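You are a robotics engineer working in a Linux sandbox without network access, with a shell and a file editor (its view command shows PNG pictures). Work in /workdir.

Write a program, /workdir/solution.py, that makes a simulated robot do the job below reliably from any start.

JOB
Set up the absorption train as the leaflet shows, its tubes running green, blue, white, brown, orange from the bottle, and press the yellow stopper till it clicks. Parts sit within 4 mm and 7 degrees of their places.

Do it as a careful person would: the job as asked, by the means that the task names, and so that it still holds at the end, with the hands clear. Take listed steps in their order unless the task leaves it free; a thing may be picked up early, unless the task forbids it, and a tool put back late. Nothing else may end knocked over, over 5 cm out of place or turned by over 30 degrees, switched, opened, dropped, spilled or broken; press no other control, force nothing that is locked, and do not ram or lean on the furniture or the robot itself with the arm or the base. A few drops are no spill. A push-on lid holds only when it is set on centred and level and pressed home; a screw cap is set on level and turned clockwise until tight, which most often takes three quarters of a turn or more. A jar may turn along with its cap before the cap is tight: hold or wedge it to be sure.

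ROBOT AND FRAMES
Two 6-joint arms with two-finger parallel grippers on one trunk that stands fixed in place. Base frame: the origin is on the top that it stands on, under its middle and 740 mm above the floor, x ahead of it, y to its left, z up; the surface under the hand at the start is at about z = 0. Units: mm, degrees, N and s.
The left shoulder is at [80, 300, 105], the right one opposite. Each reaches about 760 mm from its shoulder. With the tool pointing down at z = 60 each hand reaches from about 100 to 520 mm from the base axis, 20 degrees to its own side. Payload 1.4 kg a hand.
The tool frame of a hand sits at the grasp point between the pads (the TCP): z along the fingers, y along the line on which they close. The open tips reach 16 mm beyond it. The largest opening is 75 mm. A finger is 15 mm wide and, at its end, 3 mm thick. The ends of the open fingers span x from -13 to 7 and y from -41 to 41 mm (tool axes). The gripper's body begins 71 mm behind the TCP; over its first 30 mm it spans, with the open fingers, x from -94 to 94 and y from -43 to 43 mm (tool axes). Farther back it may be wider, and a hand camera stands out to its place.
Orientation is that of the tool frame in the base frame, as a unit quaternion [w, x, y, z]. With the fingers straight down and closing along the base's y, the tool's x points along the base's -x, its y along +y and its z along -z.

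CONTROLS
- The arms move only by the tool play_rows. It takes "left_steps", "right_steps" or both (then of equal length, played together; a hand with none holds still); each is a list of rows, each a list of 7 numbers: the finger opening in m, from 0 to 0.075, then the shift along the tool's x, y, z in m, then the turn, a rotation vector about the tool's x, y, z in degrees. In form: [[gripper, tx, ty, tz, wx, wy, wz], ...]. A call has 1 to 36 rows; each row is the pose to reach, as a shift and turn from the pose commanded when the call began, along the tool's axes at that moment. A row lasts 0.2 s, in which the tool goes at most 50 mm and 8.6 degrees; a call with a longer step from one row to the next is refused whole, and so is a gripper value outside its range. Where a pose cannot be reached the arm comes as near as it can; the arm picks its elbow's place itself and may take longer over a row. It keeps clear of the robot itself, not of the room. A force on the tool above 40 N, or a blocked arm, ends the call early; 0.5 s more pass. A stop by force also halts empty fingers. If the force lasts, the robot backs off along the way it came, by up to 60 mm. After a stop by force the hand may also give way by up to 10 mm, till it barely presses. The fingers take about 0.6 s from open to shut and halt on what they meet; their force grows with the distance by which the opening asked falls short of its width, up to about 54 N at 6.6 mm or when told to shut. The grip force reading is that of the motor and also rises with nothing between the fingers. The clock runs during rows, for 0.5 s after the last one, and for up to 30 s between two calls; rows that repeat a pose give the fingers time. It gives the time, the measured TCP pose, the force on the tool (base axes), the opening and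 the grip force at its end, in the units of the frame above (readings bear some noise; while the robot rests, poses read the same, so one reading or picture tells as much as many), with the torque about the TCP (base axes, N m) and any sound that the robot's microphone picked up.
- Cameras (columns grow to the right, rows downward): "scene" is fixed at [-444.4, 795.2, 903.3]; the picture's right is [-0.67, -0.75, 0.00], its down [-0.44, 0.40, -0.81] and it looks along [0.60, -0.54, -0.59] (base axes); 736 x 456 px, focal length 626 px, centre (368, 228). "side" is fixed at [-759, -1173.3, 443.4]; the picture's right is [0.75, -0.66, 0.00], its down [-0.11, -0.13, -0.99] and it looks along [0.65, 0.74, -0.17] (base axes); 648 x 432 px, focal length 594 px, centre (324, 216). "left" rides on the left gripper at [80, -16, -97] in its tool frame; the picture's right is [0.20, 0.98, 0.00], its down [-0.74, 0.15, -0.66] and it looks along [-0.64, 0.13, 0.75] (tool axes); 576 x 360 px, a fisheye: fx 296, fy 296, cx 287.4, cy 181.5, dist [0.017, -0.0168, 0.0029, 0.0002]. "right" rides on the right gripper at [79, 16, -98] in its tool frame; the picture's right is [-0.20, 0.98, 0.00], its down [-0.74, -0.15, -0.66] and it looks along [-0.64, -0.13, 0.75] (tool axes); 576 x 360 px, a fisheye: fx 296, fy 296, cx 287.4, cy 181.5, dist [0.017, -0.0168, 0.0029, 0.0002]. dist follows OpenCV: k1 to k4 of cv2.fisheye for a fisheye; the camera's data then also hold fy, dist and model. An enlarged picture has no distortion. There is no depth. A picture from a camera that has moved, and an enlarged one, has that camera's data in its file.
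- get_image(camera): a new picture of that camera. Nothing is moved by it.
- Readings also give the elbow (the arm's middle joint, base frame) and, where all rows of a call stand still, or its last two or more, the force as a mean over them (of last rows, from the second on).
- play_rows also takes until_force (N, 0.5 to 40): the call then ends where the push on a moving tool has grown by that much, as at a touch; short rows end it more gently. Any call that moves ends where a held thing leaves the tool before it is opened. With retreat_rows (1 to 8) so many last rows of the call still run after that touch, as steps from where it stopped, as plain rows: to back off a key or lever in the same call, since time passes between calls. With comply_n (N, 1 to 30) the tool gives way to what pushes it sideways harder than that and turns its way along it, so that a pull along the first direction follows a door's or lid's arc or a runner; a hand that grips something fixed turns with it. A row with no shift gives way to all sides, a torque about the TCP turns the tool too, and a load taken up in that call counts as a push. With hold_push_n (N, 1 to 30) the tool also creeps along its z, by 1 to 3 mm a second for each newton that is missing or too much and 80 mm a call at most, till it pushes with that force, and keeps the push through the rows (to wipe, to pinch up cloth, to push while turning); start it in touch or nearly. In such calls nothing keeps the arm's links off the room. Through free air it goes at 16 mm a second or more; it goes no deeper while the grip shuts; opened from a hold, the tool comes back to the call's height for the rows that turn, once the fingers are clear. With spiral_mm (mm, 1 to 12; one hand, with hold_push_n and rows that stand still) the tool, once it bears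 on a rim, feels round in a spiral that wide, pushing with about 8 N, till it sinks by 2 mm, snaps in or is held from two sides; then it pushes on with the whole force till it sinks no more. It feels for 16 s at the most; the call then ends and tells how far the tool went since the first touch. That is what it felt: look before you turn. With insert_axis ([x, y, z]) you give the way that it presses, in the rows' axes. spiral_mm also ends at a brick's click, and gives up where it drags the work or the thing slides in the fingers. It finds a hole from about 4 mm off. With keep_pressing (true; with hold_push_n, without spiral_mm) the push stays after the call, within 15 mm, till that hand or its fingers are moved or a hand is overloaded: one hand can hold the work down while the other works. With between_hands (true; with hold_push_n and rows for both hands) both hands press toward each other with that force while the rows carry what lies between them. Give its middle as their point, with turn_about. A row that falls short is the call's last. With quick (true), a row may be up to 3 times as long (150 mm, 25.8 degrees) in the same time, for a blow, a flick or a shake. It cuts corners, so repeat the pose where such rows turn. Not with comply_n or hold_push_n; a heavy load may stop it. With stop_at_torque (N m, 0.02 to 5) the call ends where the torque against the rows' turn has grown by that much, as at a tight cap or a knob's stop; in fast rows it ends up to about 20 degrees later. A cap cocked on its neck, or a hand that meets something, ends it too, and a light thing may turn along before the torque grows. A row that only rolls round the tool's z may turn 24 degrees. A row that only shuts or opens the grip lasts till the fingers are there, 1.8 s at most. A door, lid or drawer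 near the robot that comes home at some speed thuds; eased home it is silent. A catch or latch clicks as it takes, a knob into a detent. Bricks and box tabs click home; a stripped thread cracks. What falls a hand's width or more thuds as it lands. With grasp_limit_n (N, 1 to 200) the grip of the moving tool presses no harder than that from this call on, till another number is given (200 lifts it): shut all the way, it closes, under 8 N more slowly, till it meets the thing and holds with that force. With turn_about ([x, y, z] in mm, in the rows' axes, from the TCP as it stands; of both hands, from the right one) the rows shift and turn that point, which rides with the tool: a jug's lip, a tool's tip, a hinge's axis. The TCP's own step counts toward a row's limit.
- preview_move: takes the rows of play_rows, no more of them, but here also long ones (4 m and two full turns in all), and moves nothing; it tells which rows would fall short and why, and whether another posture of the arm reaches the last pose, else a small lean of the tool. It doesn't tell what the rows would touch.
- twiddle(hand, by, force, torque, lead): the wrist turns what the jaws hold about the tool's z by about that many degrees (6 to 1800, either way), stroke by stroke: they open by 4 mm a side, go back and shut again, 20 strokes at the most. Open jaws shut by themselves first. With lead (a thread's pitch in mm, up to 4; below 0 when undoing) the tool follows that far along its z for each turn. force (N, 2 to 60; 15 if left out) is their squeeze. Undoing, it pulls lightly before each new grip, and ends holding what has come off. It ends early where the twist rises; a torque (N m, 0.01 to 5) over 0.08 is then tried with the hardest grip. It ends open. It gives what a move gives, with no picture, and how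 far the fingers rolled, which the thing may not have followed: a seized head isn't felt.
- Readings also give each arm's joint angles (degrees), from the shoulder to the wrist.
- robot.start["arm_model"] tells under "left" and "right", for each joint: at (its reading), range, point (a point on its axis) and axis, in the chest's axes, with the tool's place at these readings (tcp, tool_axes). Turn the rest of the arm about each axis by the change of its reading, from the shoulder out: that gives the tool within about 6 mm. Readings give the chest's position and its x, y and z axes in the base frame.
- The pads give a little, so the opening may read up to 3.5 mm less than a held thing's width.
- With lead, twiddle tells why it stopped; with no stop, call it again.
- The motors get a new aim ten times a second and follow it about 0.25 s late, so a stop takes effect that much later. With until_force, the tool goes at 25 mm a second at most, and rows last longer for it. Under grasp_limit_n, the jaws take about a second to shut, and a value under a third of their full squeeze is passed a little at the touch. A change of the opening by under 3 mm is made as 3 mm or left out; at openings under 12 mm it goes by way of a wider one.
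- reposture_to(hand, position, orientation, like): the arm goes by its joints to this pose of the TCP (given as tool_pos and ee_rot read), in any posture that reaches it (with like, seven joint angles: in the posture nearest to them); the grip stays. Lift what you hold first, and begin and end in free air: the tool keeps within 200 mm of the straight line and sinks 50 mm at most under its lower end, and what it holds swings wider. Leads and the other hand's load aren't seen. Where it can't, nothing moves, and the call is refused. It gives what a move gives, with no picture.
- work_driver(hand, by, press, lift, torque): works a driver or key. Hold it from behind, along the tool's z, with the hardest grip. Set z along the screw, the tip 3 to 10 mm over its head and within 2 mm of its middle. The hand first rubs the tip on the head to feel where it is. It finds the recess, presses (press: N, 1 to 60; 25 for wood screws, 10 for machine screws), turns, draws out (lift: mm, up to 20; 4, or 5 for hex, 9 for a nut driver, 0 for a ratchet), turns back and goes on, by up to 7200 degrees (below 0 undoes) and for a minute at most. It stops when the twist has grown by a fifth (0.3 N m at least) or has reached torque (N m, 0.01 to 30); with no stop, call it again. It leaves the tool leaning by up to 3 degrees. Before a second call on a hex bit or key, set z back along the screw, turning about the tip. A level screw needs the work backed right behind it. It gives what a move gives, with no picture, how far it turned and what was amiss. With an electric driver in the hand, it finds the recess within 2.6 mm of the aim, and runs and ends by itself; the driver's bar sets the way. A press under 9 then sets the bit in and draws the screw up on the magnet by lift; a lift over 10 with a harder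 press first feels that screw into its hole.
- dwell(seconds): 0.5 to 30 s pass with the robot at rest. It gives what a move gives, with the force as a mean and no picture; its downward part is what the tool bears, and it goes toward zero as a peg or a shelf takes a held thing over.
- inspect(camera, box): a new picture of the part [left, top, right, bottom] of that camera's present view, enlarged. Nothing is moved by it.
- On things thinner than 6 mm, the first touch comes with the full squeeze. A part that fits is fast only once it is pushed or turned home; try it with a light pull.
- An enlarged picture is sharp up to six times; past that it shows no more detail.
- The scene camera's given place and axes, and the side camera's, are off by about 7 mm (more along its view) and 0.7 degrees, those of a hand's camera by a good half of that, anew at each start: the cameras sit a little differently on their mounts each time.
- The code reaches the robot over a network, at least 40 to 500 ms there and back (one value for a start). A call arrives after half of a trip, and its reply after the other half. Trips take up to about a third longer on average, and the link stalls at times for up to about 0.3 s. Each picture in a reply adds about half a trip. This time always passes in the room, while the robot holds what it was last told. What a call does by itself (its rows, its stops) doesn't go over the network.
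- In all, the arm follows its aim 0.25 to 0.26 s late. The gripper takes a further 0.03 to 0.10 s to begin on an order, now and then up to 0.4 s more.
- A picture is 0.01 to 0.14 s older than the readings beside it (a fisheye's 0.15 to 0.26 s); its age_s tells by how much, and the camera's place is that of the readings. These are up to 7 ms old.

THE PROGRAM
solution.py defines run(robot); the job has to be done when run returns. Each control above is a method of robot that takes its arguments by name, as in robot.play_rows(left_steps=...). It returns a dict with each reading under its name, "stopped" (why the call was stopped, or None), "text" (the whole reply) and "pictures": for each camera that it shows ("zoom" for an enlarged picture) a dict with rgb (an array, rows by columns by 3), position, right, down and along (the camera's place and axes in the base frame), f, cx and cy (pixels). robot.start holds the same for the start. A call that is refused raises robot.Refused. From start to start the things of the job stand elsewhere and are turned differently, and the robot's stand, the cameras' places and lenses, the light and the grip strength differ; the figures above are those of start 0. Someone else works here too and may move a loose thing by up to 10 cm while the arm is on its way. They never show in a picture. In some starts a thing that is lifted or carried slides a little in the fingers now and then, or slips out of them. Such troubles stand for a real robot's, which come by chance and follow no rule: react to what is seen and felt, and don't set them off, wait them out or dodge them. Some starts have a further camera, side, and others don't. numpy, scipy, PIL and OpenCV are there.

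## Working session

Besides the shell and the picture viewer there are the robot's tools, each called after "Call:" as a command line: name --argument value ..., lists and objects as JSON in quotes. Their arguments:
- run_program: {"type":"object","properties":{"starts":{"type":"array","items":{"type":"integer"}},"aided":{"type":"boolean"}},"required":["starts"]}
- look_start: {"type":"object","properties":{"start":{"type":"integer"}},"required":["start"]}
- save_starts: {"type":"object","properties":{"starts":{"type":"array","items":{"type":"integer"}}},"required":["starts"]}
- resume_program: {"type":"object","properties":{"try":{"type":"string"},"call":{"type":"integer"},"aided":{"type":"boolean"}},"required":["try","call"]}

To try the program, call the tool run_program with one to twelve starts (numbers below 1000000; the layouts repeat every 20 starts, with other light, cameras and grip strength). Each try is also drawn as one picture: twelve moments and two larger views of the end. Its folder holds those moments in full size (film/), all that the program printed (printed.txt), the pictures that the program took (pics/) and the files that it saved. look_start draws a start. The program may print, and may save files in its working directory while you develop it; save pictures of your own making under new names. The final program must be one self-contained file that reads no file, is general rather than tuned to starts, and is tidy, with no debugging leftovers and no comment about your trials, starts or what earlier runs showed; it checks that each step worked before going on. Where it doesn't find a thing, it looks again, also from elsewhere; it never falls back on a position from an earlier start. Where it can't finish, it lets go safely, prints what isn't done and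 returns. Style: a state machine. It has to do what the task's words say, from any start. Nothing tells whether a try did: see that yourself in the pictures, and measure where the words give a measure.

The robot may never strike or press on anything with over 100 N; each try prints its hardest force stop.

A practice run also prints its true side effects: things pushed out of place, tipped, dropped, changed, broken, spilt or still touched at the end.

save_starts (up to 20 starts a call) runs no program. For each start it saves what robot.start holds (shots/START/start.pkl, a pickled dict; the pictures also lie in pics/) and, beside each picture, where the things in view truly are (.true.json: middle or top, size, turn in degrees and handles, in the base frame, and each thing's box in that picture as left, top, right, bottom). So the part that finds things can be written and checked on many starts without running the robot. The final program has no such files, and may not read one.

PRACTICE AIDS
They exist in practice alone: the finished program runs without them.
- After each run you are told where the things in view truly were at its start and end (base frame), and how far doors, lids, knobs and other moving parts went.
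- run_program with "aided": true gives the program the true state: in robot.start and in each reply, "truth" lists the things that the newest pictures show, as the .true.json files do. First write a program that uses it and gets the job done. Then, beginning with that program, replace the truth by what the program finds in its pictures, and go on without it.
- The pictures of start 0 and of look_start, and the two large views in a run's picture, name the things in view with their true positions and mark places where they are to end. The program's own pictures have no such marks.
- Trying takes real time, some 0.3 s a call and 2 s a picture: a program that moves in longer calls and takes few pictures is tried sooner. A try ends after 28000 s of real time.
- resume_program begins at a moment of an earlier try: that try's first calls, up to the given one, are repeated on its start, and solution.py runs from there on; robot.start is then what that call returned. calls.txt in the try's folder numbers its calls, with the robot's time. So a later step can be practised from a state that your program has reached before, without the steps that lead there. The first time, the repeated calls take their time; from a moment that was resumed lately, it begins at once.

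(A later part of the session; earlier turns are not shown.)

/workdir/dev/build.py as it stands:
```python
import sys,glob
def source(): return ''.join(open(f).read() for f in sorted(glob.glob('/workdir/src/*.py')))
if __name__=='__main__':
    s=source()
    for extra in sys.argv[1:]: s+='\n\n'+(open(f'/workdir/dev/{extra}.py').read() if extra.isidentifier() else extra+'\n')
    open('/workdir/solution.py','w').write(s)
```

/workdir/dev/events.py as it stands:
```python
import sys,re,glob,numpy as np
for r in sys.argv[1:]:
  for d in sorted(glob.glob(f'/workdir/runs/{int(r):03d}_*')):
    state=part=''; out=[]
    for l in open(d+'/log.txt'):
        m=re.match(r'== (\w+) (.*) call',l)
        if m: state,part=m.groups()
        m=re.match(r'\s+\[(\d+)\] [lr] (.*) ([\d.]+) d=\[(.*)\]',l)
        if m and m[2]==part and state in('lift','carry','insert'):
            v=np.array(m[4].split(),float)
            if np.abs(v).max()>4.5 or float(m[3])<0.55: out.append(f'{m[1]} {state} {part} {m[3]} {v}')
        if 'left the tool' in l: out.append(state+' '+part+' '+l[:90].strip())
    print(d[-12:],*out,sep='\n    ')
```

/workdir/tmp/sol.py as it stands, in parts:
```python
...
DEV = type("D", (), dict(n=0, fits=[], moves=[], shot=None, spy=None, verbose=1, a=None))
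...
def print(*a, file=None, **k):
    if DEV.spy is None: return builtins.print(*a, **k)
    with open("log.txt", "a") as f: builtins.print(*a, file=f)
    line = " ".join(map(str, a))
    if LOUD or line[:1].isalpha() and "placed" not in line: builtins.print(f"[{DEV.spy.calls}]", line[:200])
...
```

Call:
run_program --starts '[28,39,24,25,26,27,29,30,31,36]'

```text
start 28: the program ran to its end; ended at 725 s after 493 calls; force stops 0; side effects: none; picture: runs/037_start28/film.png
truly, at the start (base frame, mm): absorption rack middle [213.0, -35.0, 41.0], turned -86.0 degrees; two-necked bottle middle [186.0, 289.0, 64.0], turned -91.0 degrees; green absorption tube middle [305.0, 240.0, 63.0], turned -89.0 degrees; blue absorption tube middle [301.0, 378.0, 63.0], turned -88.0 degrees; white absorption tube middle [307.0, 194.0, 63.0], turned -88.0 degrees; brown absorption tube middle [303.0, 332.0, 63.0], turned -88.0 degrees; orange absorption tube middle [302.0, 286.0, 63.0], turned -88.0 degrees; glass bridge middle [170.0, -302.0, 30.0], turned -90.0 degrees; glass bridge middle [170.0, -418.0, 30.0], turned -90.0 degrees; glass bridge middle [230.0, -302.0, 30.0], turned -90.0 degrees; glass bridge middle [230.0, -418.0, 30.0], turned -90.0 degrees; glass bridge middle [290.0, -302.0, 30.0], turned -90.0 degrees; guard tube middle [350.0, -410.0, 49.0], turned -90.0 degrees; dropping funnel middle [350.0, -310.0, 57.0], turned -90.0 degrees; funnel stopper middle [290.0, -418.0, 21.0], turned 90.0 degrees; absorption tube tray middle [253.0, 285.0, 27.0], turned -88.0 degrees
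truly, at the end (base frame, mm): absorption rack middle [213.0, -35.0, 41.0], turned -86.0 degrees; two-necked bottle middle [204.0, 90.0, 77.0], turned -86.0 degrees; green absorption tube middle [208.0, 40.0, 76.0], turned -85.0 degrees; blue absorption tube middle [211.0, -10.0, 76.0], turned -86.0 degrees; white absorption tube middle [215.0, -60.0, 76.0], turned -86.0 degrees; brown absorption tube middle [218.0, -109.0, 76.0], turned -86.0 degrees; orange absorption tube middle [221.0, -159.0, 76.0], turned -86.0 degrees; glass bridge middle [188.0, 64.0, 151.0], turned -84.0 degrees; glass bridge middle [230.0, 18.0, 150.0], turned 93.0 degrees; glass bridge middle [194.0, -35.0, 151.0], turned -85.0 degrees; glass bridge middle [236.0, -82.0, 150.0], turned 92.0 degrees; glass bridge middle [201.0, -135.0, 151.0], turned -85.0 degrees; guard tube middle [243.0, -156.0, 169.0], turned -88.0 degrees; dropping funnel middle [223.0, 91.0, 177.0], turned -86.0 degrees; funnel stopper middle [223.0, 91.0, 233.0], turned 97.0 degrees; bridge tray middle [255.0, -360.0, 9.0], turned -90.0 degrees
[486] PRESS {'heard': 'snap'}
[493] real 86.990521759

start 39: the program ran to its end; ended at 814 s after 535 calls; force stops 0; side effects: none; picture: runs/037_start39/film.png
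truly, at the start (base frame, mm): absorption rack middle [297.0, 73.0, 41.0], turned -89.0 degrees; two-necked bottle middle [270.0, 395.0, 64.0], turned -91.0 degrees; green absorption tube middle [391.0, 348.0, 63.0], turned -91.0 degrees; blue absorption tube middle [392.0, 486.0, 63.0], turned -91.0 degrees; white absorption tube middle [390.0, 302.0, 63.0], turned -91.0 degrees; brown absorption tube middle [392.0, 440.0, 63.0], turned -91.0 degrees; orange absorption tube middle [391.0, 394.0, 63.0], turned -91.0 degrees; glass bridge middle [265.0, -178.0, 30.0], turned -89.0 degrees; glass bridge middle [266.0, -294.0, 30.0], turned -89.0 degrees; glass bridge middle [325.0, -177.0, 30.0], turned -89.0 degrees; glass bridge middle [326.0, -293.0, 30.0], turned -89.0 degrees; glass bridge middle [385.0, -176.0, 30.0], turned -89.0 degrees; guard tube middle [446.0, -284.0, 49.0], turned -89.0 degrees; dropping funnel middle [445.0, -184.0, 57.0], turned -89.0 degrees; funnel stopper middle [386.0, -292.0, 21.0], turned 91.0 degrees; bridge tray middle [350.0, -235.0, 9.0], turned -89.0 degrees
truly, at the end (base frame, mm): absorption rack middle [297.0, 73.0, 41.0], turned -89.0 degrees; two-necked bottle middle [294.0, 198.0, 77.0], turned -89.0 degrees; green absorption tube middle [295.0, 148.0, 76.0], turned -89.0 degrees; blue absorption tube middle [296.0, 98.0, 76.0], turned -89.0 degrees; white absorption tube middle [297.0, 48.0, 76.0], turned -89.0 degrees; brown absorption tube middle [298.0, -2.0, 76.0], turned -89.0 degrees; orange absorption tube middle [300.0, -51.0, 76.0], turned -89.0 degrees; glass bridge middle [275.0, 173.0, 150.0], turned -89.0 degrees; glass bridge middle [314.0, 124.0, 151.0], turned -90.0 degrees; glass bridge middle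 [276.0, 74.0, 150.0], turned -89.0 degrees; glass bridge middle [316.0, 24.0, 151.0], turned -89.0 degrees; glass bridge middle [279.0, -26.0, 150.0], turned -88.0 degrees; guard tube middle [318.0, -49.0, 169.0], turned -90.0 degrees; dropping funnel middle [313.0, 199.0, 177.0], turned -91.0 degrees; funnel stopper middle [313.0, 199.0, 233.0], turned 90.0 degrees; absorption tube tray middle [340.0, 395.0, 27.0], turned -91.0 degrees
[76] insert: the bottle doesn't go in
[528] PRESS {'heard': 'snap'}
[535] real 97.46790343

start 24: the program ran to its end; ended at 886 s after 488 calls; force stops 0; side effects: none; picture: runs/037_start24/film.png
truly, at the start (base frame, mm): absorption rack middle [264.0, 55.0, 41.0], turned -90.0 degrees; two-necked bottle middle [222.0, 375.0, 64.0], turned -88.0 degrees; green absorption tube middle [344.0, 333.0, 63.0], turned -88.0 degrees; blue absorption tube middle [341.0, 471.0, 63.0], turned -88.0 degrees; white absorption tube middle [345.0, 287.0, 63.0], turned -88.0 degrees; brown absorption tube middle [342.0, 424.0, 63.0], turned -88.0 degrees; orange absorption tube middle [343.0, 378.0, 63.0], turned -88.0 degrees; glass bridge middle [220.0, -202.0, 30.0], turned -90.0 degrees; glass bridge middle [220.0, -318.0, 30.0], turned -90.0 degrees; glass bridge middle [280.0, -202.0, 30.0], turned -90.0 degrees; glass bridge middle [280.0, -318.0, 30.0], turned -90.0 degrees; glass bridge middle [340.0, -202.0, 30.0], turned -90.0 degrees; guard tube middle [400.0, -310.0, 49.0], turned -90.0 degrees; dropping funnel middle [400.0, -210.0, 57.0], turned -90.0 degrees; funnel stopper middle [340.0, -318.0, 21.0], turned 90.0 degrees; bridge tray middle [305.0, -260.0, 9.0], turned -90.0 degrees
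truly, at the end (base frame, mm): absorption rack middle [264.0, 55.0, 41.0], turned -90.0 degrees; two-necked bottle middle [263.0, 180.0, 77.0], turned -90.0 degrees; green absorption tube middle [264.0, 130.0, 76.0], turned -90.0 degrees; blue absorption tube middle [264.0, 80.0, 76.0], turned -90.0 degrees; white absorption tube middle [264.0, 30.0, 76.0], turned -90.0 degrees; brown absorption tube middle [264.0, -20.0, 76.0], turned -89.0 degrees; orange absorption tube middle [265.0, -70.0, 76.0], turned -89.0 degrees; glass bridge middle [244.0, 155.0, 150.0], turned -90.0 degrees; glass bridge middle [282.0, 106.0, 150.0], turned 90.0 degrees; glass bridge middle [244.0, 57.0, 150.0], turned -88.0 degrees; glass bridge middle [284.0, 7.0, 150.0], turned -90.0 degrees; glass bridge middle [246.0, -44.0, 150.0], turned -88.0 degrees; guard tube middle [285.0, -68.0, 169.0], turned -87.0 degrees; dropping funnel middle [282.0, 180.0, 177.0], turned -90.0 degrees; funnel stopper middle [282.0, 180.0, 233.0], turned 91.0 degrees; absorption tube tray middle [292.0, 377.0, 27.0], turned -88.0 degrees
[481] PRESS {'heard': 'snap'}
[488] real 92.784685405

start 25: the program ran to its end; ended at 687 s after 493 calls; force stops 0; side effects: none; picture: runs/037_start25/film.png
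truly, at the start (base frame, mm): absorption rack middle [252.0, 16.0, 41.0], turned -92.0 degrees; two-necked bottle middle [231.0, 332.0, 64.0], turned -90.0 degrees; green absorption tube middle [352.0, 286.0, 63.0], turned -90.0 degrees; blue absorption tube middle [353.0, 424.0, 63.0], turned -90.0 degrees; white absorption tube middle [352.0, 240.0, 63.0], turned -90.0 degrees; brown absorption tube middle [353.0, 377.0, 63.0], turned -90.0 degrees; orange absorption tube middle [352.0, 332.0, 63.0], turned -90.0 degrees; glass bridge middle [220.0, -252.0, 30.0], turned -90.0 degrees; glass bridge middle [220.0, -368.0, 30.0], turned -90.0 degrees; glass bridge middle [280.0, -252.0, 30.0], turned -90.0 degrees; glass bridge middle [280.0, -368.0, 30.0], turned -90.0 degrees; glass bridge middle [340.0, -252.0, 30.0], turned -90.0 degrees; guard tube middle [400.0, -360.0, 49.0], turned -90.0 degrees; dropping funnel middle [400.0, -260.0, 57.0], turned -90.0 degrees; funnel stopper middle [340.0, -368.0, 21.0], turned 90.0 degrees; absorption tube tray middle [301.0, 332.0, 27.0], turned -90.0 degrees
truly, at the end (base frame, mm): absorption rack middle [252.0, 16.0, 41.0], turned -92.0 degrees; two-necked bottle middle [257.0, 141.0, 77.0], turned -92.0 degrees; green absorption tube middle [255.0, 91.0, 76.0], turned -92.0 degrees; blue absorption tube middle [253.0, 41.0, 76.0], turned -92.0 degrees; white absorption tube middle [251.0, -9.0, 76.0], turned -92.0 degrees; brown absorption tube middle [249.0, -59.0, 76.0], turned -92.0 degrees; orange absorption tube middle [247.0, -109.0, 76.0], turned -92.0 degrees; glass bridge middle [238.0, 117.0, 151.0], turned -91.0 degrees; glass bridge middle [274.0, 66.0, 150.0], turned 87.0 degrees; glass bridge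 middle [233.0, 18.0, 150.0], turned -93.0 degrees; glass bridge middle [269.0, -34.0, 150.0], turned 87.0 degrees; glass bridge middle [229.0, -82.0, 150.0], turned -92.0 degrees; guard tube middle [267.0, -108.0, 169.0], turned -95.0 degrees; dropping funnel middle [277.0, 140.0, 177.0], turned -96.0 degrees; funnel stopper middle [277.0, 140.0, 233.0], turned 82.0 degrees; absorption tube tray middle [301.0, 332.0, 27.0], turned -90.0 degrees
[486] PRESS {'heard': 'snap'}
[493] real 89.202628823

start 26: the program ran to its end; ended at 979 s after 529 calls; force stops 0; side effects: none; picture: runs/037_start26/film.png
truly, at the start (base frame, mm): absorption rack middle [263.0, 101.0, 41.0], turned -94.0 degrees; two-necked bottle middle [239.0, 433.0, 64.0], turned -88.0 degrees; green absorption tube middle [361.0, 390.0, 63.0], turned -88.0 degrees; blue absorption tube middle [357.0, 528.0, 63.0], turned -88.0 degrees; white absorption tube middle [363.0, 344.0, 63.0], turned -88.0 degrees; brown absorption tube middle [359.0, 482.0, 63.0], turned -88.0 degrees; orange absorption tube middle [360.0, 436.0, 63.0], turned -88.0 degrees; glass bridge middle [220.0, -152.0, 30.0], turned -90.0 degrees; glass bridge middle [220.0, -268.0, 30.0], turned -90.0 degrees; glass bridge middle [280.0, -152.0, 30.0], turned -90.0 degrees; glass bridge middle [280.0, -268.0, 30.0], turned -90.0 degrees; glass bridge middle [340.0, -152.0, 30.0], turned -90.0 degrees; guard tube middle [400.0, -260.0, 49.0], turned -90.0 degrees; dropping funnel middle [400.0, -160.0, 57.0], turned -90.0 degrees; funnel stopper middle [340.0, -268.0, 21.0], turned 90.0 degrees; bridge tray middle [305.0, -210.0, 9.0], turned -90.0 degrees
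truly, at the end (base frame, mm): absorption rack middle [263.0, 101.0, 41.0], turned -94.0 degrees; two-necked bottle middle [272.0, 226.0, 77.0], turned -94.0 degrees; green absorption tube middle [268.0, 176.0, 76.0], turned -94.0 degrees; blue absorption tube middle [264.0, 126.0, 76.0], turned -94.0 degrees; white absorption tube middle [261.0, 76.0, 76.0], turned -94.0 degrees; brown absorption tube middle [257.0, 26.0, 76.0], turned -94.0 degrees; orange absorption tube middle [254.0, -23.0, 76.0], turned -94.0 degrees; glass bridge middle [251.0, 202.0, 150.0], turned -95.0 degrees; glass bridge middle [285.0, 150.0, 150.0], turned -95.0 degrees; glass bridge middle [243.0, 103.0, 150.0], turned -93.0 degrees; glass bridge middle [278.0, 50.0, 150.0], turned -95.0 degrees; glass bridge middle [236.0, 4.0, 150.0], turned -93.0 degrees; guard tube middle [273.0, -24.0, 169.0], turned -92.0 degrees; dropping funnel middle [292.0, 224.0, 177.0], turned -93.0 degrees; funnel stopper middle [292.0, 224.0, 233.0], turned 83.0 degrees; absorption tube tray middle [309.0, 435.0, 27.0], turned -88.0 degrees
[65] insert: the bottle and its place aren't both seen
[489] insert: the stopper and its place aren't both seen
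[522] PRESS {'heard': 'snap'}
[529] real 95.647257094

start 27: the program ran to its end; ended at 739 s after 510 calls; force stops 0; side effects: none; picture: runs/037_start27/film.png
truly, at the start (base frame, mm): absorption rack middle [268.0, 158.0, 41.0], turned -96.0 degrees; two-necked bottle middle [222.0, 478.0, 64.0], turned -92.0 degrees; green absorption tube middle [342.0, 429.0, 63.0], turned -92.0 degrees; blue absorption tube middle [345.0, 566.0, 63.0], turned -92.0 degrees; white absorption tube middle [340.0, 383.0, 63.0], turned -92.0 degrees; brown absorption tube middle [344.0, 520.0, 63.0], turned -92.0 degrees; orange absorption tube middle [343.0, 474.0, 63.0], turned -92.0 degrees; glass bridge middle [220.0, -102.0, 30.0], turned -90.0 degrees; glass bridge middle [220.0, -218.0, 30.0], turned -90.0 degrees; glass bridge middle [280.0, -102.0, 30.0], turned -90.0 degrees; glass bridge middle [280.0, -218.0, 30.0], turned -90.0 degrees; glass bridge middle [340.0, -102.0, 30.0], turned -90.0 degrees; guard tube middle [400.0, -210.0, 49.0], turned -90.0 degrees; dropping funnel middle [400.0, -110.0, 57.0], turned -90.0 degrees; funnel stopper middle [340.0, -218.0, 21.0], turned 90.0 degrees; bridge tray middle [305.0, -160.0, 9.0], turned -90.0 degrees
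truly, at the end (base frame, mm): absorption rack middle [268.0, 158.0, 41.0], turned -96.0 degrees; two-necked bottle middle [281.0, 282.0, 77.0], turned -96.0 degrees; green absorption tube middle [276.0, 232.0, 76.0], turned -96.0 degrees; blue absorption tube middle [270.0, 183.0, 76.0], turned -96.0 degrees; white absorption tube middle [266.0, 133.0, 76.0], turned -96.0 degrees; brown absorption tube middle [260.0, 84.0, 76.0], turned -96.0 degrees; orange absorption tube middle [255.0, 34.0, 76.0], turned -96.0 degrees; glass bridge middle [260.0, 259.0, 150.0], turned -96.0 degrees; glass bridge middle [292.0, 206.0, 150.0], turned -97.0 degrees; glass bridge middle [249.0, 161.0, 150.0], turned -95.0 degrees; glass bridge middle [283.0, 106.0, 150.0], turned -95.0 degrees; glass bridge middle [240.0, 61.0, 151.0], turned -96.0 degrees; guard tube middle [275.0, 33.0, 169.0], turned -99.0 degrees; dropping funnel middle [301.0, 280.0, 177.0], turned -97.0 degrees; funnel stopper middle [301.0, 280.0, 233.0], turned 82.0 degrees; absorption tube tray middle [292.0, 476.0, 27.0], turned -92.0 degrees
[503] PRESS {'heard': 'snap'}
[510] real 93.892542174

start 29: the program ran to its end; ended at 824 s after 537 calls; force stops 0; side effects: none; picture: runs/037_start29/film.png
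truly, at the start (base frame, mm): absorption rack middle [314.0, 145.0, 41.0], turned -91.0 degrees; two-necked bottle middle [261.0, 494.0, 64.0], turned -90.0 degrees; green absorption tube middle [382.0, 448.0, 63.0], turned -90.0 degrees; blue absorption tube middle [382.0, 586.0, 63.0], turned -90.0 degrees; white absorption tube middle [381.0, 402.0, 63.0], turned -90.0 degrees; brown absorption tube middle [382.0, 540.0, 63.0], turned -90.0 degrees; orange absorption tube middle [382.0, 494.0, 63.0], turned -90.0 degrees; glass bridge middle [269.0, -106.0, 30.0], turned -92.0 degrees; glass bridge middle [265.0, -222.0, 30.0], turned -92.0 degrees; glass bridge middle [329.0, -109.0, 30.0], turned -92.0 degrees; glass bridge middle [325.0, -225.0, 30.0], turned -92.0 degrees; glass bridge middle [389.0, -111.0, 30.0], turned -92.0 degrees; guard tube middle [445.0, -221.0, 49.0], turned -92.0 degrees; dropping funnel middle [449.0, -121.0, 57.0], turned -92.0 degrees; funnel stopper middle [385.0, -227.0, 21.0], turned 88.0 degrees; bridge tray middle [352.0, -167.0, 9.0], turned -92.0 degrees
truly, at the end (base frame, mm): absorption rack middle [314.0, 145.0, 41.0], turned -91.0 degrees; two-necked bottle middle [316.0, 270.0, 77.0], turned -91.0 degrees; green absorption tube middle [315.0, 220.0, 76.0], turned -91.0 degrees; blue absorption tube middle [314.0, 170.0, 76.0], turned -91.0 degrees; white absorption tube middle [314.0, 120.0, 76.0], turned -91.0 degrees; brown absorption tube middle [313.0, 71.0, 76.0], turned -91.0 degrees; orange absorption tube middle [313.0, 21.0, 76.0], turned -91.0 degrees; glass bridge middle [297.0, 246.0, 150.0], turned -90.0 degrees; glass bridge middle [334.0, 195.0, 150.0], turned -92.0 degrees; glass bridge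 middle [295.0, 146.0, 150.0], turned -90.0 degrees; glass bridge middle [332.0, 95.0, 150.0], turned -91.0 degrees; glass bridge middle [294.0, 47.0, 150.0], turned -89.0 degrees; guard tube middle [333.0, 23.0, 169.0], turned -88.0 degrees; dropping funnel middle [335.0, 270.0, 177.0], turned -92.0 degrees; funnel stopper middle [335.0, 270.0, 233.0], turned 87.0 degrees; absorption tube tray middle [331.0, 494.0, 27.0], turned -90.0 degrees
[191] LIFT {'stopped': 'stopped in row 7 (left hand): the held thing left the tool; the commanded pose is now the measured one'}
[191] lift: the brown tube isn't in the hand
[530] PRESS {'heard': 'snap'}
[537] real 102.537487712

start 30: the program ran to its end; ended at 766 s after 503 calls; force stops 0; side effects: none; picture: runs/037_start30/film.png
truly, at the start (base frame, mm): absorption rack middle [313.0, 59.0, 41.0], turned -86.0 degrees; two-necked bottle middle [284.0, 371.0, 64.0], turned -87.0 degrees; green absorption tube middle [408.0, 331.0, 63.0], turned -87.0 degrees; blue absorption tube middle [401.0, 468.0, 63.0], turned -87.0 degrees; white absorption tube middle [410.0, 285.0, 63.0], turned -87.0 degrees; brown absorption tube middle [403.0, 422.0, 63.0], turned -87.0 degrees; orange absorption tube middle [406.0, 376.0, 63.0], turned -87.0 degrees; glass bridge middle [270.0, -202.0, 30.0], turned -90.0 degrees; glass bridge middle [270.0, -318.0, 30.0], turned -90.0 degrees; glass bridge middle [330.0, -202.0, 30.0], turned -90.0 degrees; glass bridge middle [330.0, -318.0, 30.0], turned -90.0 degrees; glass bridge middle [390.0, -202.0, 30.0], turned -90.0 degrees; guard tube middle [450.0, -310.0, 49.0], turned -90.0 degrees; dropping funnel middle [450.0, -210.0, 57.0], turned -90.0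 degrees; funnel stopper middle [390.0, -318.0, 21.0], turned 90.0 degrees; bridge tray middle [355.0, -260.0, 9.0], turned -90.0 degrees
truly, at the end (base frame, mm): absorption rack middle [313.0, 59.0, 41.0], turned -86.0 degrees; two-necked bottle middle [304.0, 183.0, 77.0], turned -86.0 degrees; green absorption tube middle [308.0, 133.0, 76.0], turned -86.0 degrees; blue absorption tube middle [311.0, 84.0, 76.0], turned -86.0 degrees; white absorption tube middle [315.0, 34.0, 76.0], turned -86.0 degrees; brown absorption tube middle [319.0, -16.0, 76.0], turned -85.0 degrees; orange absorption tube middle [323.0, -66.0, 76.0], turned -86.0 degrees; glass bridge middle [287.0, 157.0, 150.0], turned -85.0 degrees; glass bridge middle [328.0, 110.0, 150.0], turned 94.0 degrees; glass bridge middle [294.0, 59.0, 150.0], turned -85.0 degrees; glass bridge middle [336.0, 11.0, 150.0], turned -87.0 degrees; glass bridge middle [301.0, -42.0, 150.0], turned -84.0 degrees; guard tube middle [342.0, -64.0, 169.0], turned -84.0 degrees; dropping funnel middle [323.0, 185.0, 177.0], turned -89.0 degrees; funnel stopper middle [323.0, 185.0, 233.0], turned 112.0 degrees; absorption tube tray middle [354.0, 374.0, 27.0], turned -87.0 degrees
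[496] PRESS {'heard': 'snap'}
[503] real 100.378652923

start 31: the program ran to its end; ended at 757 s after 501 calls; force stops 0; side effects: none; picture: runs/037_start31/film.png
truly, at the start (base frame, mm): absorption rack middle [256.0, 162.0, 41.0], turned -86.0 degrees; two-necked bottle middle [235.0, 480.0, 64.0], turned -90.0 degrees; green absorption tube middle [356.0, 434.0, 63.0], turned -90.0 degrees; blue absorption tube middle [356.0, 572.0, 63.0], turned -90.0 degrees; white absorption tube middle [356.0, 388.0, 63.0], turned -90.0 degrees; brown absorption tube middle [356.0, 526.0, 63.0], turned -90.0 degrees; orange absorption tube middle [356.0, 480.0, 63.0], turned -90.0 degrees; glass bridge middle [220.0, -102.0, 30.0], turned -90.0 degrees; glass bridge middle [220.0, -218.0, 30.0], turned -90.0 degrees; glass bridge middle [280.0, -102.0, 30.0], turned -90.0 degrees; glass bridge middle [280.0, -218.0, 30.0], turned -90.0 degrees; glass bridge middle [340.0, -102.0, 30.0], turned -90.0 degrees; guard tube middle [400.0, -210.0, 49.0], turned -90.0 degrees; dropping funnel middle [400.0, -110.0, 57.0], turned -90.0 degrees; funnel stopper middle [340.0, -218.0, 21.0], turned 90.0 degrees; absorption tube tray middle [305.0, 480.0, 27.0], turned -90.0 degrees
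truly, at the end (base frame, mm): absorption rack middle [256.0, 162.0, 41.0], turned -86.0 degrees; two-necked bottle middle [247.0, 286.0, 77.0], turned -86.0 degrees; green absorption tube middle [251.0, 237.0, 76.0], turned -86.0 degrees; blue absorption tube middle [254.0, 187.0, 76.0], turned -86.0 degrees; white absorption tube middle [258.0, 137.0, 76.0], turned -86.0 degrees; brown absorption tube middle [262.0, 87.0, 76.0], turned -86.0 degrees; orange absorption tube middle [266.0, 37.0, 76.0], turned -86.0 degrees; glass bridge middle [230.0, 260.0, 150.0], turned -86.0 degrees; glass bridge middle [272.0, 213.0, 150.0], turned -85.0 degrees; glass bridge middle [238.0, 160.0, 151.0], turned -86.0 degrees; glass bridge middle [281.0, 113.0, 150.0], turned -85.0 degrees; glass bridge middle [246.0, 61.0, 151.0], turned -86.0 degrees; guard tube middle [285.0, 40.0, 169.0], turned -86.0 degrees; dropping funnel middle [266.0, 287.0, 177.0], turned -87.0 degrees; funnel stopper middle [266.0, 287.0, 233.0], turned 91.0 degrees; absorption tube tray middle [305.0, 480.0, 27.0], turned -90.0 degrees
[459] insert: the stopper and its place aren't both seen
[494] PRESS {'heard': 'snap'}
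[501] real 95.45663632

start 36: the program ran to its end; ended at 969 s after 511 calls; force stops 0; side effects: none; picture: runs/037_start36/film.png
truly, at the start (base frame, mm): absorption rack middle [301.0, 172.0, 41.0], turned -92.0 degrees; two-necked bottle middle [262.0, 483.0, 64.0], turned -91.0 degrees; green absorption tube middle [382.0, 434.0, 63.0], turned -91.0 degrees; blue absorption tube middle [385.0, 572.0, 63.0], turned -91.0 degrees; white absorption tube middle [381.0, 388.0, 63.0], turned -91.0 degrees; brown absorption tube middle [384.0, 526.0, 63.0], turned -91.0 degrees; orange absorption tube middle [383.0, 480.0, 63.0], turned -91.0 degrees; glass bridge middle [270.0, -102.0, 30.0], turned -90.0 degrees; glass bridge middle [270.0, -218.0, 30.0], turned -90.0 degrees; glass bridge middle [330.0, -102.0, 30.0], turned -90.0 degrees; glass bridge middle [330.0, -218.0, 30.0], turned -90.0 degrees; glass bridge middle [390.0, -102.0, 30.0], turned -90.0 degrees; guard tube middle [450.0, -210.0, 49.0], turned -90.0 degrees; dropping funnel middle [450.0, -110.0, 57.0], turned -90.0 degrees; funnel stopper middle [390.0, -218.0, 21.0], turned 90.0 degrees; bridge tray middle [355.0, -160.0, 9.0], turned -90.0 degrees
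truly, at the end (base frame, mm): absorption rack middle [301.0, 172.0, 41.0], turned -92.0 degrees; two-necked bottle middle [306.0, 297.0, 77.0], turned -92.0 degrees; green absorption tube middle [304.0, 247.0, 76.0], turned -92.0 degrees; blue absorption tube middle [302.0, 197.0, 76.0], turned -92.0 degrees; white absorption tube middle [301.0, 147.0, 76.0], turned -92.0 degrees; brown absorption tube middle [299.0, 98.0, 76.0], turned -92.0 degrees; orange absorption tube middle [297.0, 48.0, 76.0], turned -92.0 degrees; glass bridge middle [286.0, 273.0, 150.0], turned -92.0 degrees; glass bridge middle [322.0, 222.0, 150.0], turned -93.0 degrees; glass bridge middle [282.0, 174.0, 150.0], turned -90.0 degrees; glass bridge middle [320.0, 122.0, 150.0], turned -93.0 degrees; glass bridge middle [280.0, 74.0, 151.0], turned -91.0 degrees; guard tube middle [318.0, 49.0, 169.0], turned -94.0 degrees; dropping funnel middle [325.0, 296.0, 177.0], turned -95.0 degrees; funnel stopper middle [325.0, 296.0, 233.0], turned 89.0 degrees; absorption tube tray middle [332.0, 481.0, 27.0], turned -91.0 degrees
[247] insert: the green-blue bridge doesn't go in
[504] PRESS {'heard': 'snap'}
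[511] real 95.077533444
```

```bash
cd /workdir; cp -r src tmp/src_v4; python3 dev/events.py 36 37 | cut -c1-130; for s in 26 31; do grep -B9 "both seen" runs/037_start$s/log.txt | grep -E "\[|both" | grep -v "^  (" | cut -c1-140; done; grep -B14 "doesn't go in" runs/037_start{39,36}/log.txt | cut -c23-170
```

```text
/036_start17
/036_start18
    99 insert green tube 0.74 [-11.7  -9.3  -0.6  -4.6   5.8   1. ]
/036_start19
/036_start20
/036_start21
    lift green tube (88) l n=7 at [379.3 334.5 179.2] lag [-1.  -1.2 -5.5  0.5 -0.3 -0.3] F [0.6 0.1 0.3] w
    135 carry blue tube 0.76 [-3.6 -8.9 -2.7 -4.3  1.7  1.2]
/036_start22
    lift blue tube (116) l n=7 at [387.1 489.1 168.9] lag [  0.5   0.8 -13.1   0.1  -0.3   0.3] F [-0.2  0.
    411 lift guard tube 0.54 [ 0.2 -0.2  1.3 -0.2  0.  -0.6]
/036_start23
/036_start28
    approach green tube (79) l n=17 at [282.1 235.4 153.7] lag [-5.5 -3.6  1.9 -1.5  0.7  1.2] F [-0.7  0.5  1.
    106 carry green tube 0.67 [-35.4 -22.1   3.4 -10.9  17.8   1.8]
/037_start24
/037_start25
/037_start26
    65 insert bottle 0.00 [-0.  0.  0.  0.  0. -0.]
    69 carry bottle 0.60 [ 0.5  3.4 -7.2  2.5 -0.3 -0.2]
/037_start27
/037_start28
/037_start29
    lift brown tube (191) l n=7 at [374.2 539.7 178.5] lag [-0.4 -0.9 -3.7  0.1 -0.2 -0.1] F [ 0.5 -1.7 -0.7
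/037_start30
    429 carry funnel 0.54 [ 0.1 -0.1  0.1 -0.1 -0.   0.5]
/037_start31
/037_start36
/037_start39
    56 carry bottle 0.52 [ 0.2 -0.1 -0.1 -0.  -0.1  0.1]
    [61] l rack 0.85 d=[-0.5  1.2 -0.   0.1 -0.2  0.2]
    [61] l bottle 0.63 d=[ 0.1 -0.1 -0.  -0.  -0.  -0.2]
    [65] l rack 0.85 d=[ 0.2  0.5 -0.1 -0.  -0.   0. ]
    [65] l bottle 0.00 d=[-0.  0.  0.  0.  0. -0.]
insert: the bottle and its place aren't both seen
    [489] l rack 0.00 d=[ 0.  0.  0. -0.  0.  0.]
    [489] l bottle 0.00 d=[-0. -0.  0. -0. -0. -0.]
    [489] l funnel 0.00 d=[-0.  0.  0. -0.  0.  0.]
    [489] l stopper 0.84 d=[-0.3 -0.2  0.  -0.2  0.3  0.1]
insert: the stopper and its place aren't both seen
    [459] l rack 0.00 d=[ 0. -0. -0. -0.  0. -0.]
    [459] l bottle 0.00 d=[ 0.  0.  0. -0.  0.  0.]
    [459] l funnel 0.00 d=[ 0.  0.  0.  0.  0. -0.]
    [459] l stopper 0.80 d=[-0.1 -0.3  0.  -0.3  0.2 -0. ]
insert: the stopper and its place aren't both seen
xt-    [65] l bottle 0.64 d=[-0.  -0.3 -0.1 -0.1  0.   0. ]
xt-  (66) l n=3 at [274.6 208.4 175.8] lag [-0.7  1.5 -2.5  0.7  0.5 -0. ] F [-1.  -0.7 -2.4] w 39.5 g 50.4   
xt-  (67) l n=3 at [274.1 207.7 175.7] lag [-0.6  0.5 -2.4  0.4  0.5 -0. ] F [-0.6  0.1 -1.5] w 39.5 g 50.0   
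xt-  (68) l n=3 at [274.4 208.5 175.9] lag [-0.1  0.7 -2.   0.2  0.5  0.1] F [ 0.6 -0.1 -0.6] w 39.5 g 50.0   
xt-  (69) l n=3 at [274.1 207.8 175.8] lag [-0.  -0.2 -1.9  0.3  0.5  0.2] F [ 1.5  0.4 -1.8] w 39.5 g 49.6   
xt-  (70) l n=3 at [274.1 208.7 176. ] lag [ 0.2  0.1 -1.6  0.2  0.6  0.4] F [-0.8 -0.3 -1.2] w 39.5 g 50.0   
xt-  (71) l n=3 at [272.  209.5 171.3] lag [-1.7  0.9  0.9  0.3  0.9  0.2] F [ 0.8 -0.1  1.4] w 39.5 g 50.2   
xt-  (72) l n=3 at [271.5 209.3 171.3] lag [-3.3  1.1  2.7  0.2  0.8 -0.1] F [1.1 0.3 3.9] w 39.5 g 49.9   
xt-  (73) l n=3 at [271.1 209.3 171.3] lag [-5.2  1.3  4.5  0.1  0.7 -0.3] F [0.6 0.5 6.4] w 39.5 g 49.9   
xt-  (74) l n=3 at [271.2 208.9 171.1] lag [-6.8  1.3  6.1  0.1  0.7 -0.2] F [-1.2  1.6  5.1] w 39.5 g 49.9   
xt-  (75) l n=3 at [272.1 209.3 170.6] lag [-7.6  1.8  7.3 -0.1  0.6 -0.1] F [ 0.6  0.  -0.5] w 39.5 g 50.0   
xt-  (76) l n=14 at [272.7 208.7 164.9] lag [-3.9 -1.1 17.7 -1.4 -1.6 -0.2] F [-1.8  4.5 13.2] w 39.5 g 49.9   
xt-  tipped 63.0
xt-  righted 63.0
xt:insert: the bottle doesn't go in

xt-    [239] r green-blue bridge 0.76 d=[-0.   0.1 -0.   0.2 -0.1  0.1]
xt-== insert green-blue bridge call 239 t=479.1
xt-  (240) r n=3 at [315.6 209.7 193.6] lag [ 0.4 -0.9  2.5 -0.  -0.3  0.1] F [1.5 1.6 1. ] w 11.2 g 49.5   
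xt-  (241) r n=1 at [315.8 209.6 193.3] lag [ 0.6 -1.   2.2 -0.  -0.3  0.1] F [ 0.3 -0.4  0.7] w 11.2 g 50.0   
xt-    [242] r rack 0.80 d=[-0.1  0.   0.  -0.   0.  -0. ]
xt-    [242] r green tube 0.51 d=[ 0.2 -0.1  0.1 -0.1  0.   0.1]
xt-    [242] r blue tube 0.49 d=[ 0.  -0.   0.1 -0.   0.   0. ]
xt-    [242] r green-blue bridge 0.76 d=[-0.1  0.1  0.   0.1  0.1  0. ]
xt-  (243) r n=3 at [316.6 210.5 175.5] lag [ 1.5 -0.1 -6.2 -0.9  0.3  0.1] F [2.2 4.  0.3] w 11.2 g 50.1   
xt-  (244) r n=3 at [316.  210.4 179. ] lag [ 1.7  0.  -8.1 -0.9  0.6 -0.1] F [2.  3.2 1. ] w 11.2 g 49.4   
xt-  (245) r n=3 at [315. 210. 182.] lag [ 1.1 -0.2 -8.2 -1.   0.7 -0.3] F [ 0.5  0.2 -0.4] w 11.2 g 48.7   
xt-  (246) r n=3 at [314.8 210.  184.4] lag [ 0.8 -0.3 -6.8 -0.7  0.7 -0.3] F [-1.4 -0.1 -0.2] w 11.2 g 48.6   
xt-  (247) r n=4 at [316.1 209.4 173.8] lag [ 1.7 -1.  -2.  -0.3  0.3 -0.2] F [3.  4.4 2.1] w 11.2 g 49.9   
xt-  in 5.2
xt:insert: the green-blue bridge doesn't go in
```

View /workdir/runs/037_start30/film.png

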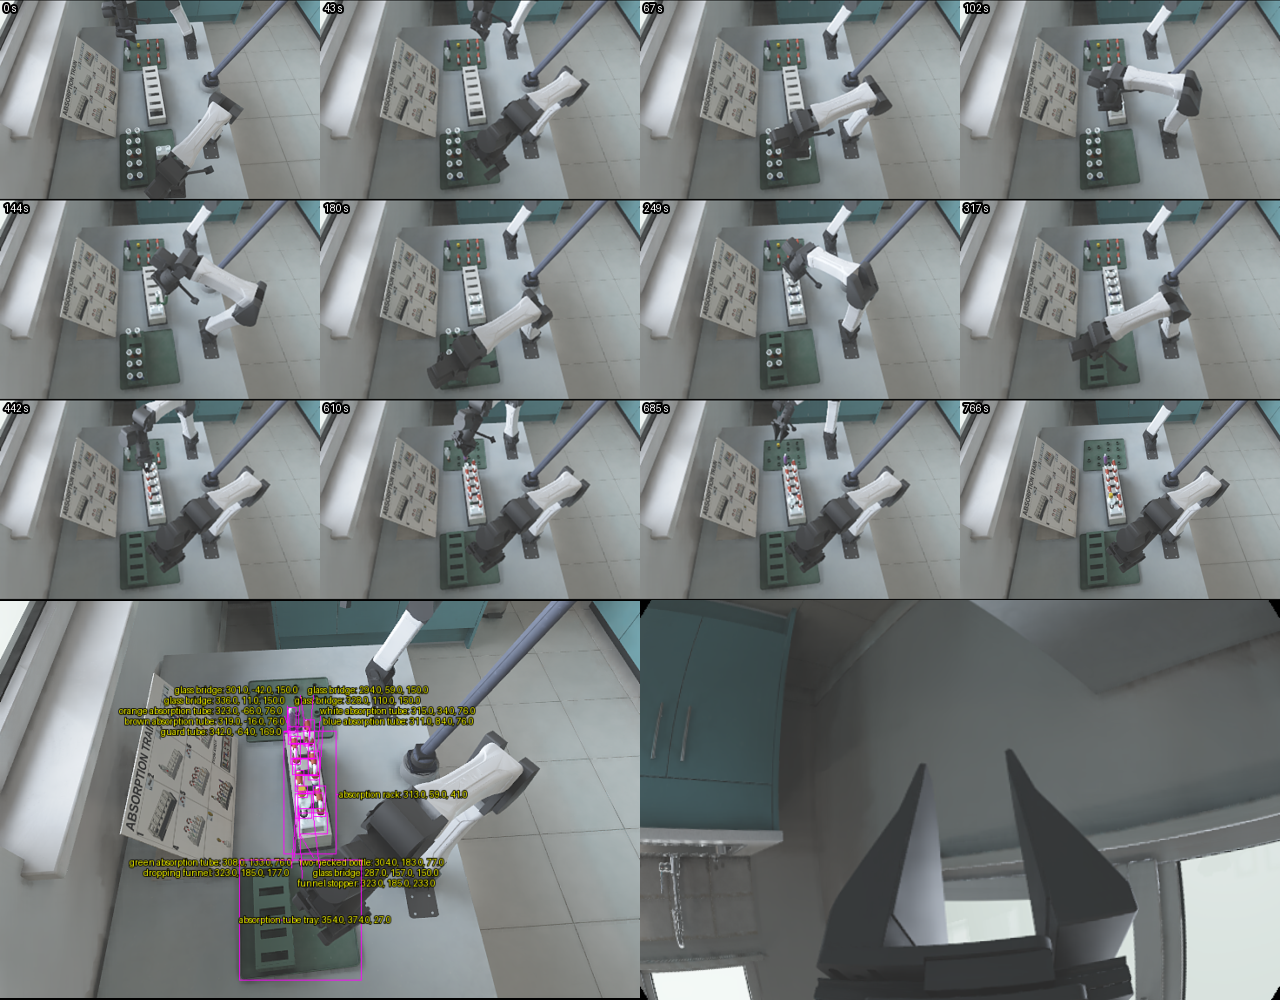

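```bash
cd /workdir && for p in "guard tube" funnel stopper "orange tube" "brown-orange bridge"; do echo $p; grep -h "^  $p placed" runs/037_*/log.txt | sed 's/.*placed//' | head -12 | paste - - - ; done; cat > dev/exp.py <<'E'
def experiment(a):
    DEV.verbose=0
    r=a.hands.robot.get_image(camera='scene')
    for t in r['truth']: builtins.print({k:v for k,v in t.items() if k not in ('box','size')})
E
python3 dev/build.py tail exp "RESUME='/workdir/runs/037_start28/state492.pkl'"; ls runs/037_start28/state4[89]*
```

```text
guard tube
 [ 0.8  0.5 -1.4 -0.4  1.4  0.2]	 [ 0.7  0.2 -0.4 -0.1  0.6 -0. ]	 [ 0.5  0.2 -1.1 -0.1  1.2 -0.1]
 [ 0.5 -0.3  0.3  0.2 -0.5  0.1]	 [ 0.9  0.6  0.2  0.  -0.9 -0. ]	 [ 0.4  0.1 -0.9 -0.7  0.4 -0.1]
 [ 0.2 -0.5  0.9  0.5 -1.3 -0.2]	 [ 0.2  0.4 -0.1 -0.1 -0.  -0.3]	 [ 1.1  0.3 -0.2 -0.  -0.8  0.5]
 [ 0.2  0.4 -0.1  0.2 -0.2 -1. ]		
funnel
 [ 0.3  0.5 -0.4 -0.1 -0.1  1.2]	 [ 0.1  0.5 -0.3 -0.2  0.  -3.1]	 [ 0.1  0.1  0.1 -0.2  0.1  0.4]
 [-0.4  0.5  0.4  0.2  0.1 -1. ]	 [-0.2  0.2 -0.2  0.1 -0.   0.1]	 [ 0.3 -0.1 -0.  -0.   0.1 -1. ]
 [ 0.3  0.7 -0.6  0.1  0.   1.1]	 [ 0.3  0.3 -0.   0.2  0.3 -1. ]	 [ 0.1  0.2 -0.1 -0.   0.2  1.4]
 [ 0.2 -0.2  0.2 -0.2 -0.  -0.6]		
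stopper
 [-0.1  0.2  1.1 -0.1  0.4  0.6]	 [ 0.1 -0.1 -0.1  0.3  0.2  0.5]	 [-0.2  0.1  1.2 -0.1  0.3  0. ]
 [ 0.2 -0.2 -0.2  0.1  0.2  0.3]	 [ 0.6 -1.   0.9 -0.9 -0.7 -0.2]	 [ 0.2 -0.4 -0.1 -0.3 -0.1  0. ]
 [ 0.7 -0.2  1.1 -0.3 -0.8  0.7]	 [ 0.4 -0.2 -0.1 -0.1 -0.3  0.1]	 [-0.1 -0.1  1.2  0.   0.1  0.3]
 [ 0.2 -0.2 -0.1 -0.1 -0.2  0.6]	 [ 0.4 -0.1  1.1 -0.2 -0.6 -0. ]	 [ 0.2 -0.1 -0.2 -0.2  0.1 -0.2]
orange tube
 [-0.8 -0.2  0.6 -0.6  0.  -0.6]	 [-0.  -0.8  0.4 -1.  -0.2 -0.4]	 [ 0.4 -0.3  0.3 -0.7 -0.7  0.2]
 [ 0.1 -0.4  0.4 -0.6  0.   0.5]	 [-0.2  0.4  0.7  0.1 -0.4 -0.8]	 [-0.  -0.1  0.3 -0.3 -0.1  0.5]
 [ 0.4 -1.   0.5 -1.3 -0.6 -0. ]	 [-0.3 -0.5  0.6 -0.7 -0.1  0.4]	 [-0.1 -0.3  0.6 -0.6 -0.   0. ]
 [ 0.3 -0.7  0.4 -1.  -0.4  0.2]		
brown-orange bridge
 [0.  0.1 0.3 0.3 0.2 0.1]	 [-0.2  0.4  0.1  0.  -0.3  0.2]	 [-0.   0.6  0.2  0.1 -0.6  0.2]
 [ 0.  -0.1  0.2  0.3  0.6  0.3]	 [-0.   0.1  0.2  0.4 -0.2 -0.2]	 [ 0.1  0.3 -0.   0.1 -0.2  0.2]
 [ 0.1 -0.  -0.1  0.1 -0.5  0.3]	 [ 0.2  0.4  0.   0.1  0.7 -0.1]	 [ 0.4  0.3 -0.   0.5 -0.4 -0. ]
 [ 0.3  0.3  0.1  0.2 -0.3  0.1]		
runs/037_start28/state487.pkl
runs/037_start28/state490.pkl
runs/037_start28/state492.pkl
```

Call:
resume_program --try "037_start28" --call 492 --aided true

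```text
start 28: the program ran to its end; ended at 721 s after 1 calls; force stops 0; side effects: none; picture: runs/038_start28/film.png
truly, at the start (base frame, mm): absorption rack middle [213.0, -35.0, 41.0], turned -86.0 degrees; two-necked bottle middle [186.0, 289.0, 64.0], turned -91.0 degrees; green absorption tube middle [305.0, 240.0, 63.0], turned -89.0 degrees; blue absorption tube middle [301.0, 378.0, 63.0], turned -88.0 degrees; white absorption tube middle [307.0, 194.0, 63.0], turned -88.0 degrees; brown absorption tube middle [303.0, 332.0, 63.0], turned -88.0 degrees; orange absorption tube middle [302.0, 286.0, 63.0], turned -88.0 degrees; glass bridge middle [170.0, -302.0, 30.0], turned -90.0 degrees; glass bridge middle [170.0, -418.0, 30.0], turned -90.0 degrees; glass bridge middle [230.0, -302.0, 30.0], turned -90.0 degrees; glass bridge middle [230.0, -418.0, 30.0], turned -90.0 degrees; glass bridge middle [290.0, -302.0, 30.0], turned -90.0 degrees; guard tube middle [350.0, -410.0, 49.0], turned -90.0 degrees; dropping funnel middle [350.0, -310.0, 57.0], turned -90.0 degrees; funnel stopper middle [290.0, -418.0, 21.0], turned 90.0 degrees; absorption tube tray middle [253.0, 285.0, 27.0], turned -88.0 degrees
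truly, at the end (base frame, mm): absorption rack middle [213.0, -35.0, 41.0], turned -86.0 degrees; two-necked bottle middle [204.0, 90.0, 77.0], turned -86.0 degrees; green absorption tube middle [208.0, 40.0, 76.0], turned -85.0 degrees; blue absorption tube middle [211.0, -10.0, 76.0], turned -86.0 degrees; white absorption tube middle [215.0, -60.0, 76.0], turned -86.0 degrees; brown absorption tube middle [218.0, -109.0, 76.0], turned -86.0 degrees; orange absorption tube middle [221.0, -159.0, 76.0], turned -86.0 degrees; glass bridge middle [188.0, 64.0, 151.0], turned -84.0 degrees; glass bridge middle [230.0, 18.0, 150.0], turned 93.0 degrees; glass bridge middle [194.0, -35.0, 151.0], turned -85.0 degrees; glass bridge middle [236.0, -82.0, 150.0], turned 92.0 degrees; glass bridge middle [201.0, -135.0, 151.0], turned -85.0 degrees; guard tube middle [243.0, -156.0, 169.0], turned -88.0 degrees; dropping funnel middle [223.0, 91.0, 177.0], turned -86.0 degrees; funnel stopper middle [223.0, 91.0, 233.0], turned 97.0 degrees; bridge tray middle [255.0, -360.0, 9.0], turned -90.0 degrees
{'name': 'absorption rack', 'centre': [213.0, -35.0, 41.0], 'yaw': -86.0, 'tilt': 0, 'foot_top_z': [0.0, 81.0]}
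{'name': 'two-necked bottle', 'centre': [204.0, 90.0, 77.0], 'yaw': -86.0, 'tilt': 0, 'foot_top_z': [17.0, 137.0]}
{'name': 'green absorption tube', 'centre': [208.0, 40.0, 76.0], 'yaw': -85.0, 'tilt': 1, 'foot_top_z': [15.0, 138.0]}
{'name': 'blue absorption tube', 'centre': [211.0, -10.0, 76.0], 'yaw': -86.0, 'tilt': 1, 'foot_top_z': [15.0, 137.0]}
{'name': 'white absorption tube', 'centre': [215.0, -60.0, 76.0], 'yaw': -86.0, 'tilt': 1, 'foot_top_z': [15.0, 137.0]}
{'name': 'brown absorption tube', 'centre': [218.0, -109.0, 76.0], 'yaw': -86.0, 'tilt': 1, 'foot_top_z': [15.0, 137.0]}
{'name': 'orange absorption tube', 'centre': [221.0, -159.0, 76.0], 'yaw': -86.0, 'tilt': 2, 'foot_top_z': [14.0, 138.0]}
{'name': 'glass bridge', 'centre': [188.0, 64.0, 151.0], 'yaw': -84.0, 'tilt': 1, 'foot_top_z': [125.0, 176.0]}
{'name': 'glass bridge', 'centre': [230.0, 18.0, 150.0], 'yaw': 93.0, 'tilt': 1, 'foot_top_z': [124.0, 176.0]}
{'name': 'glass bridge', 'centre': [194.0, -35.0, 151.0], 'yaw': -85.0, 'tilt': 0, 'foot_top_z': [125.0, 176.0]}
{'name': 'glass bridge', 'centre': [236.0, -82.0, 150.0], 'yaw': 92.0, 'tilt': 0, 'foot_top_z': [125.0, 176.0]}
{'name': 'glass bridge', 'centre': [201.0, -135.0, 151.0], 'yaw': -85.0, 'tilt': 1, 'foot_top_z': [125.0, 176.0]}
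{'name': 'guard tube', 'centre': [243.0, -156.0, 169.0], 'yaw': -88.0, 'tilt': 2, 'foot_top_z': [124.0, 213.0]}
{'name': 'dropping funnel', 'centre': [223.0, 91.0, 177.0], 'yaw': -86.0, 'tilt': 0, 'foot_top_z': [125.0, 229.0]}
{'name': 'funnel stopper', 'centre': [223.0, 91.0, 233.0], 'yaw': 97.0, 'tilt': 0, 'foot_top_z': [217.0, 248.0]}
{'name': 'bridge tray', 'centre': [255.0, -360.0, 9.0], 'yaw': -90.0, 'tilt': 0, 'foot_top_z': [0.0, 17.0]}
[493] real 1.231433969
```

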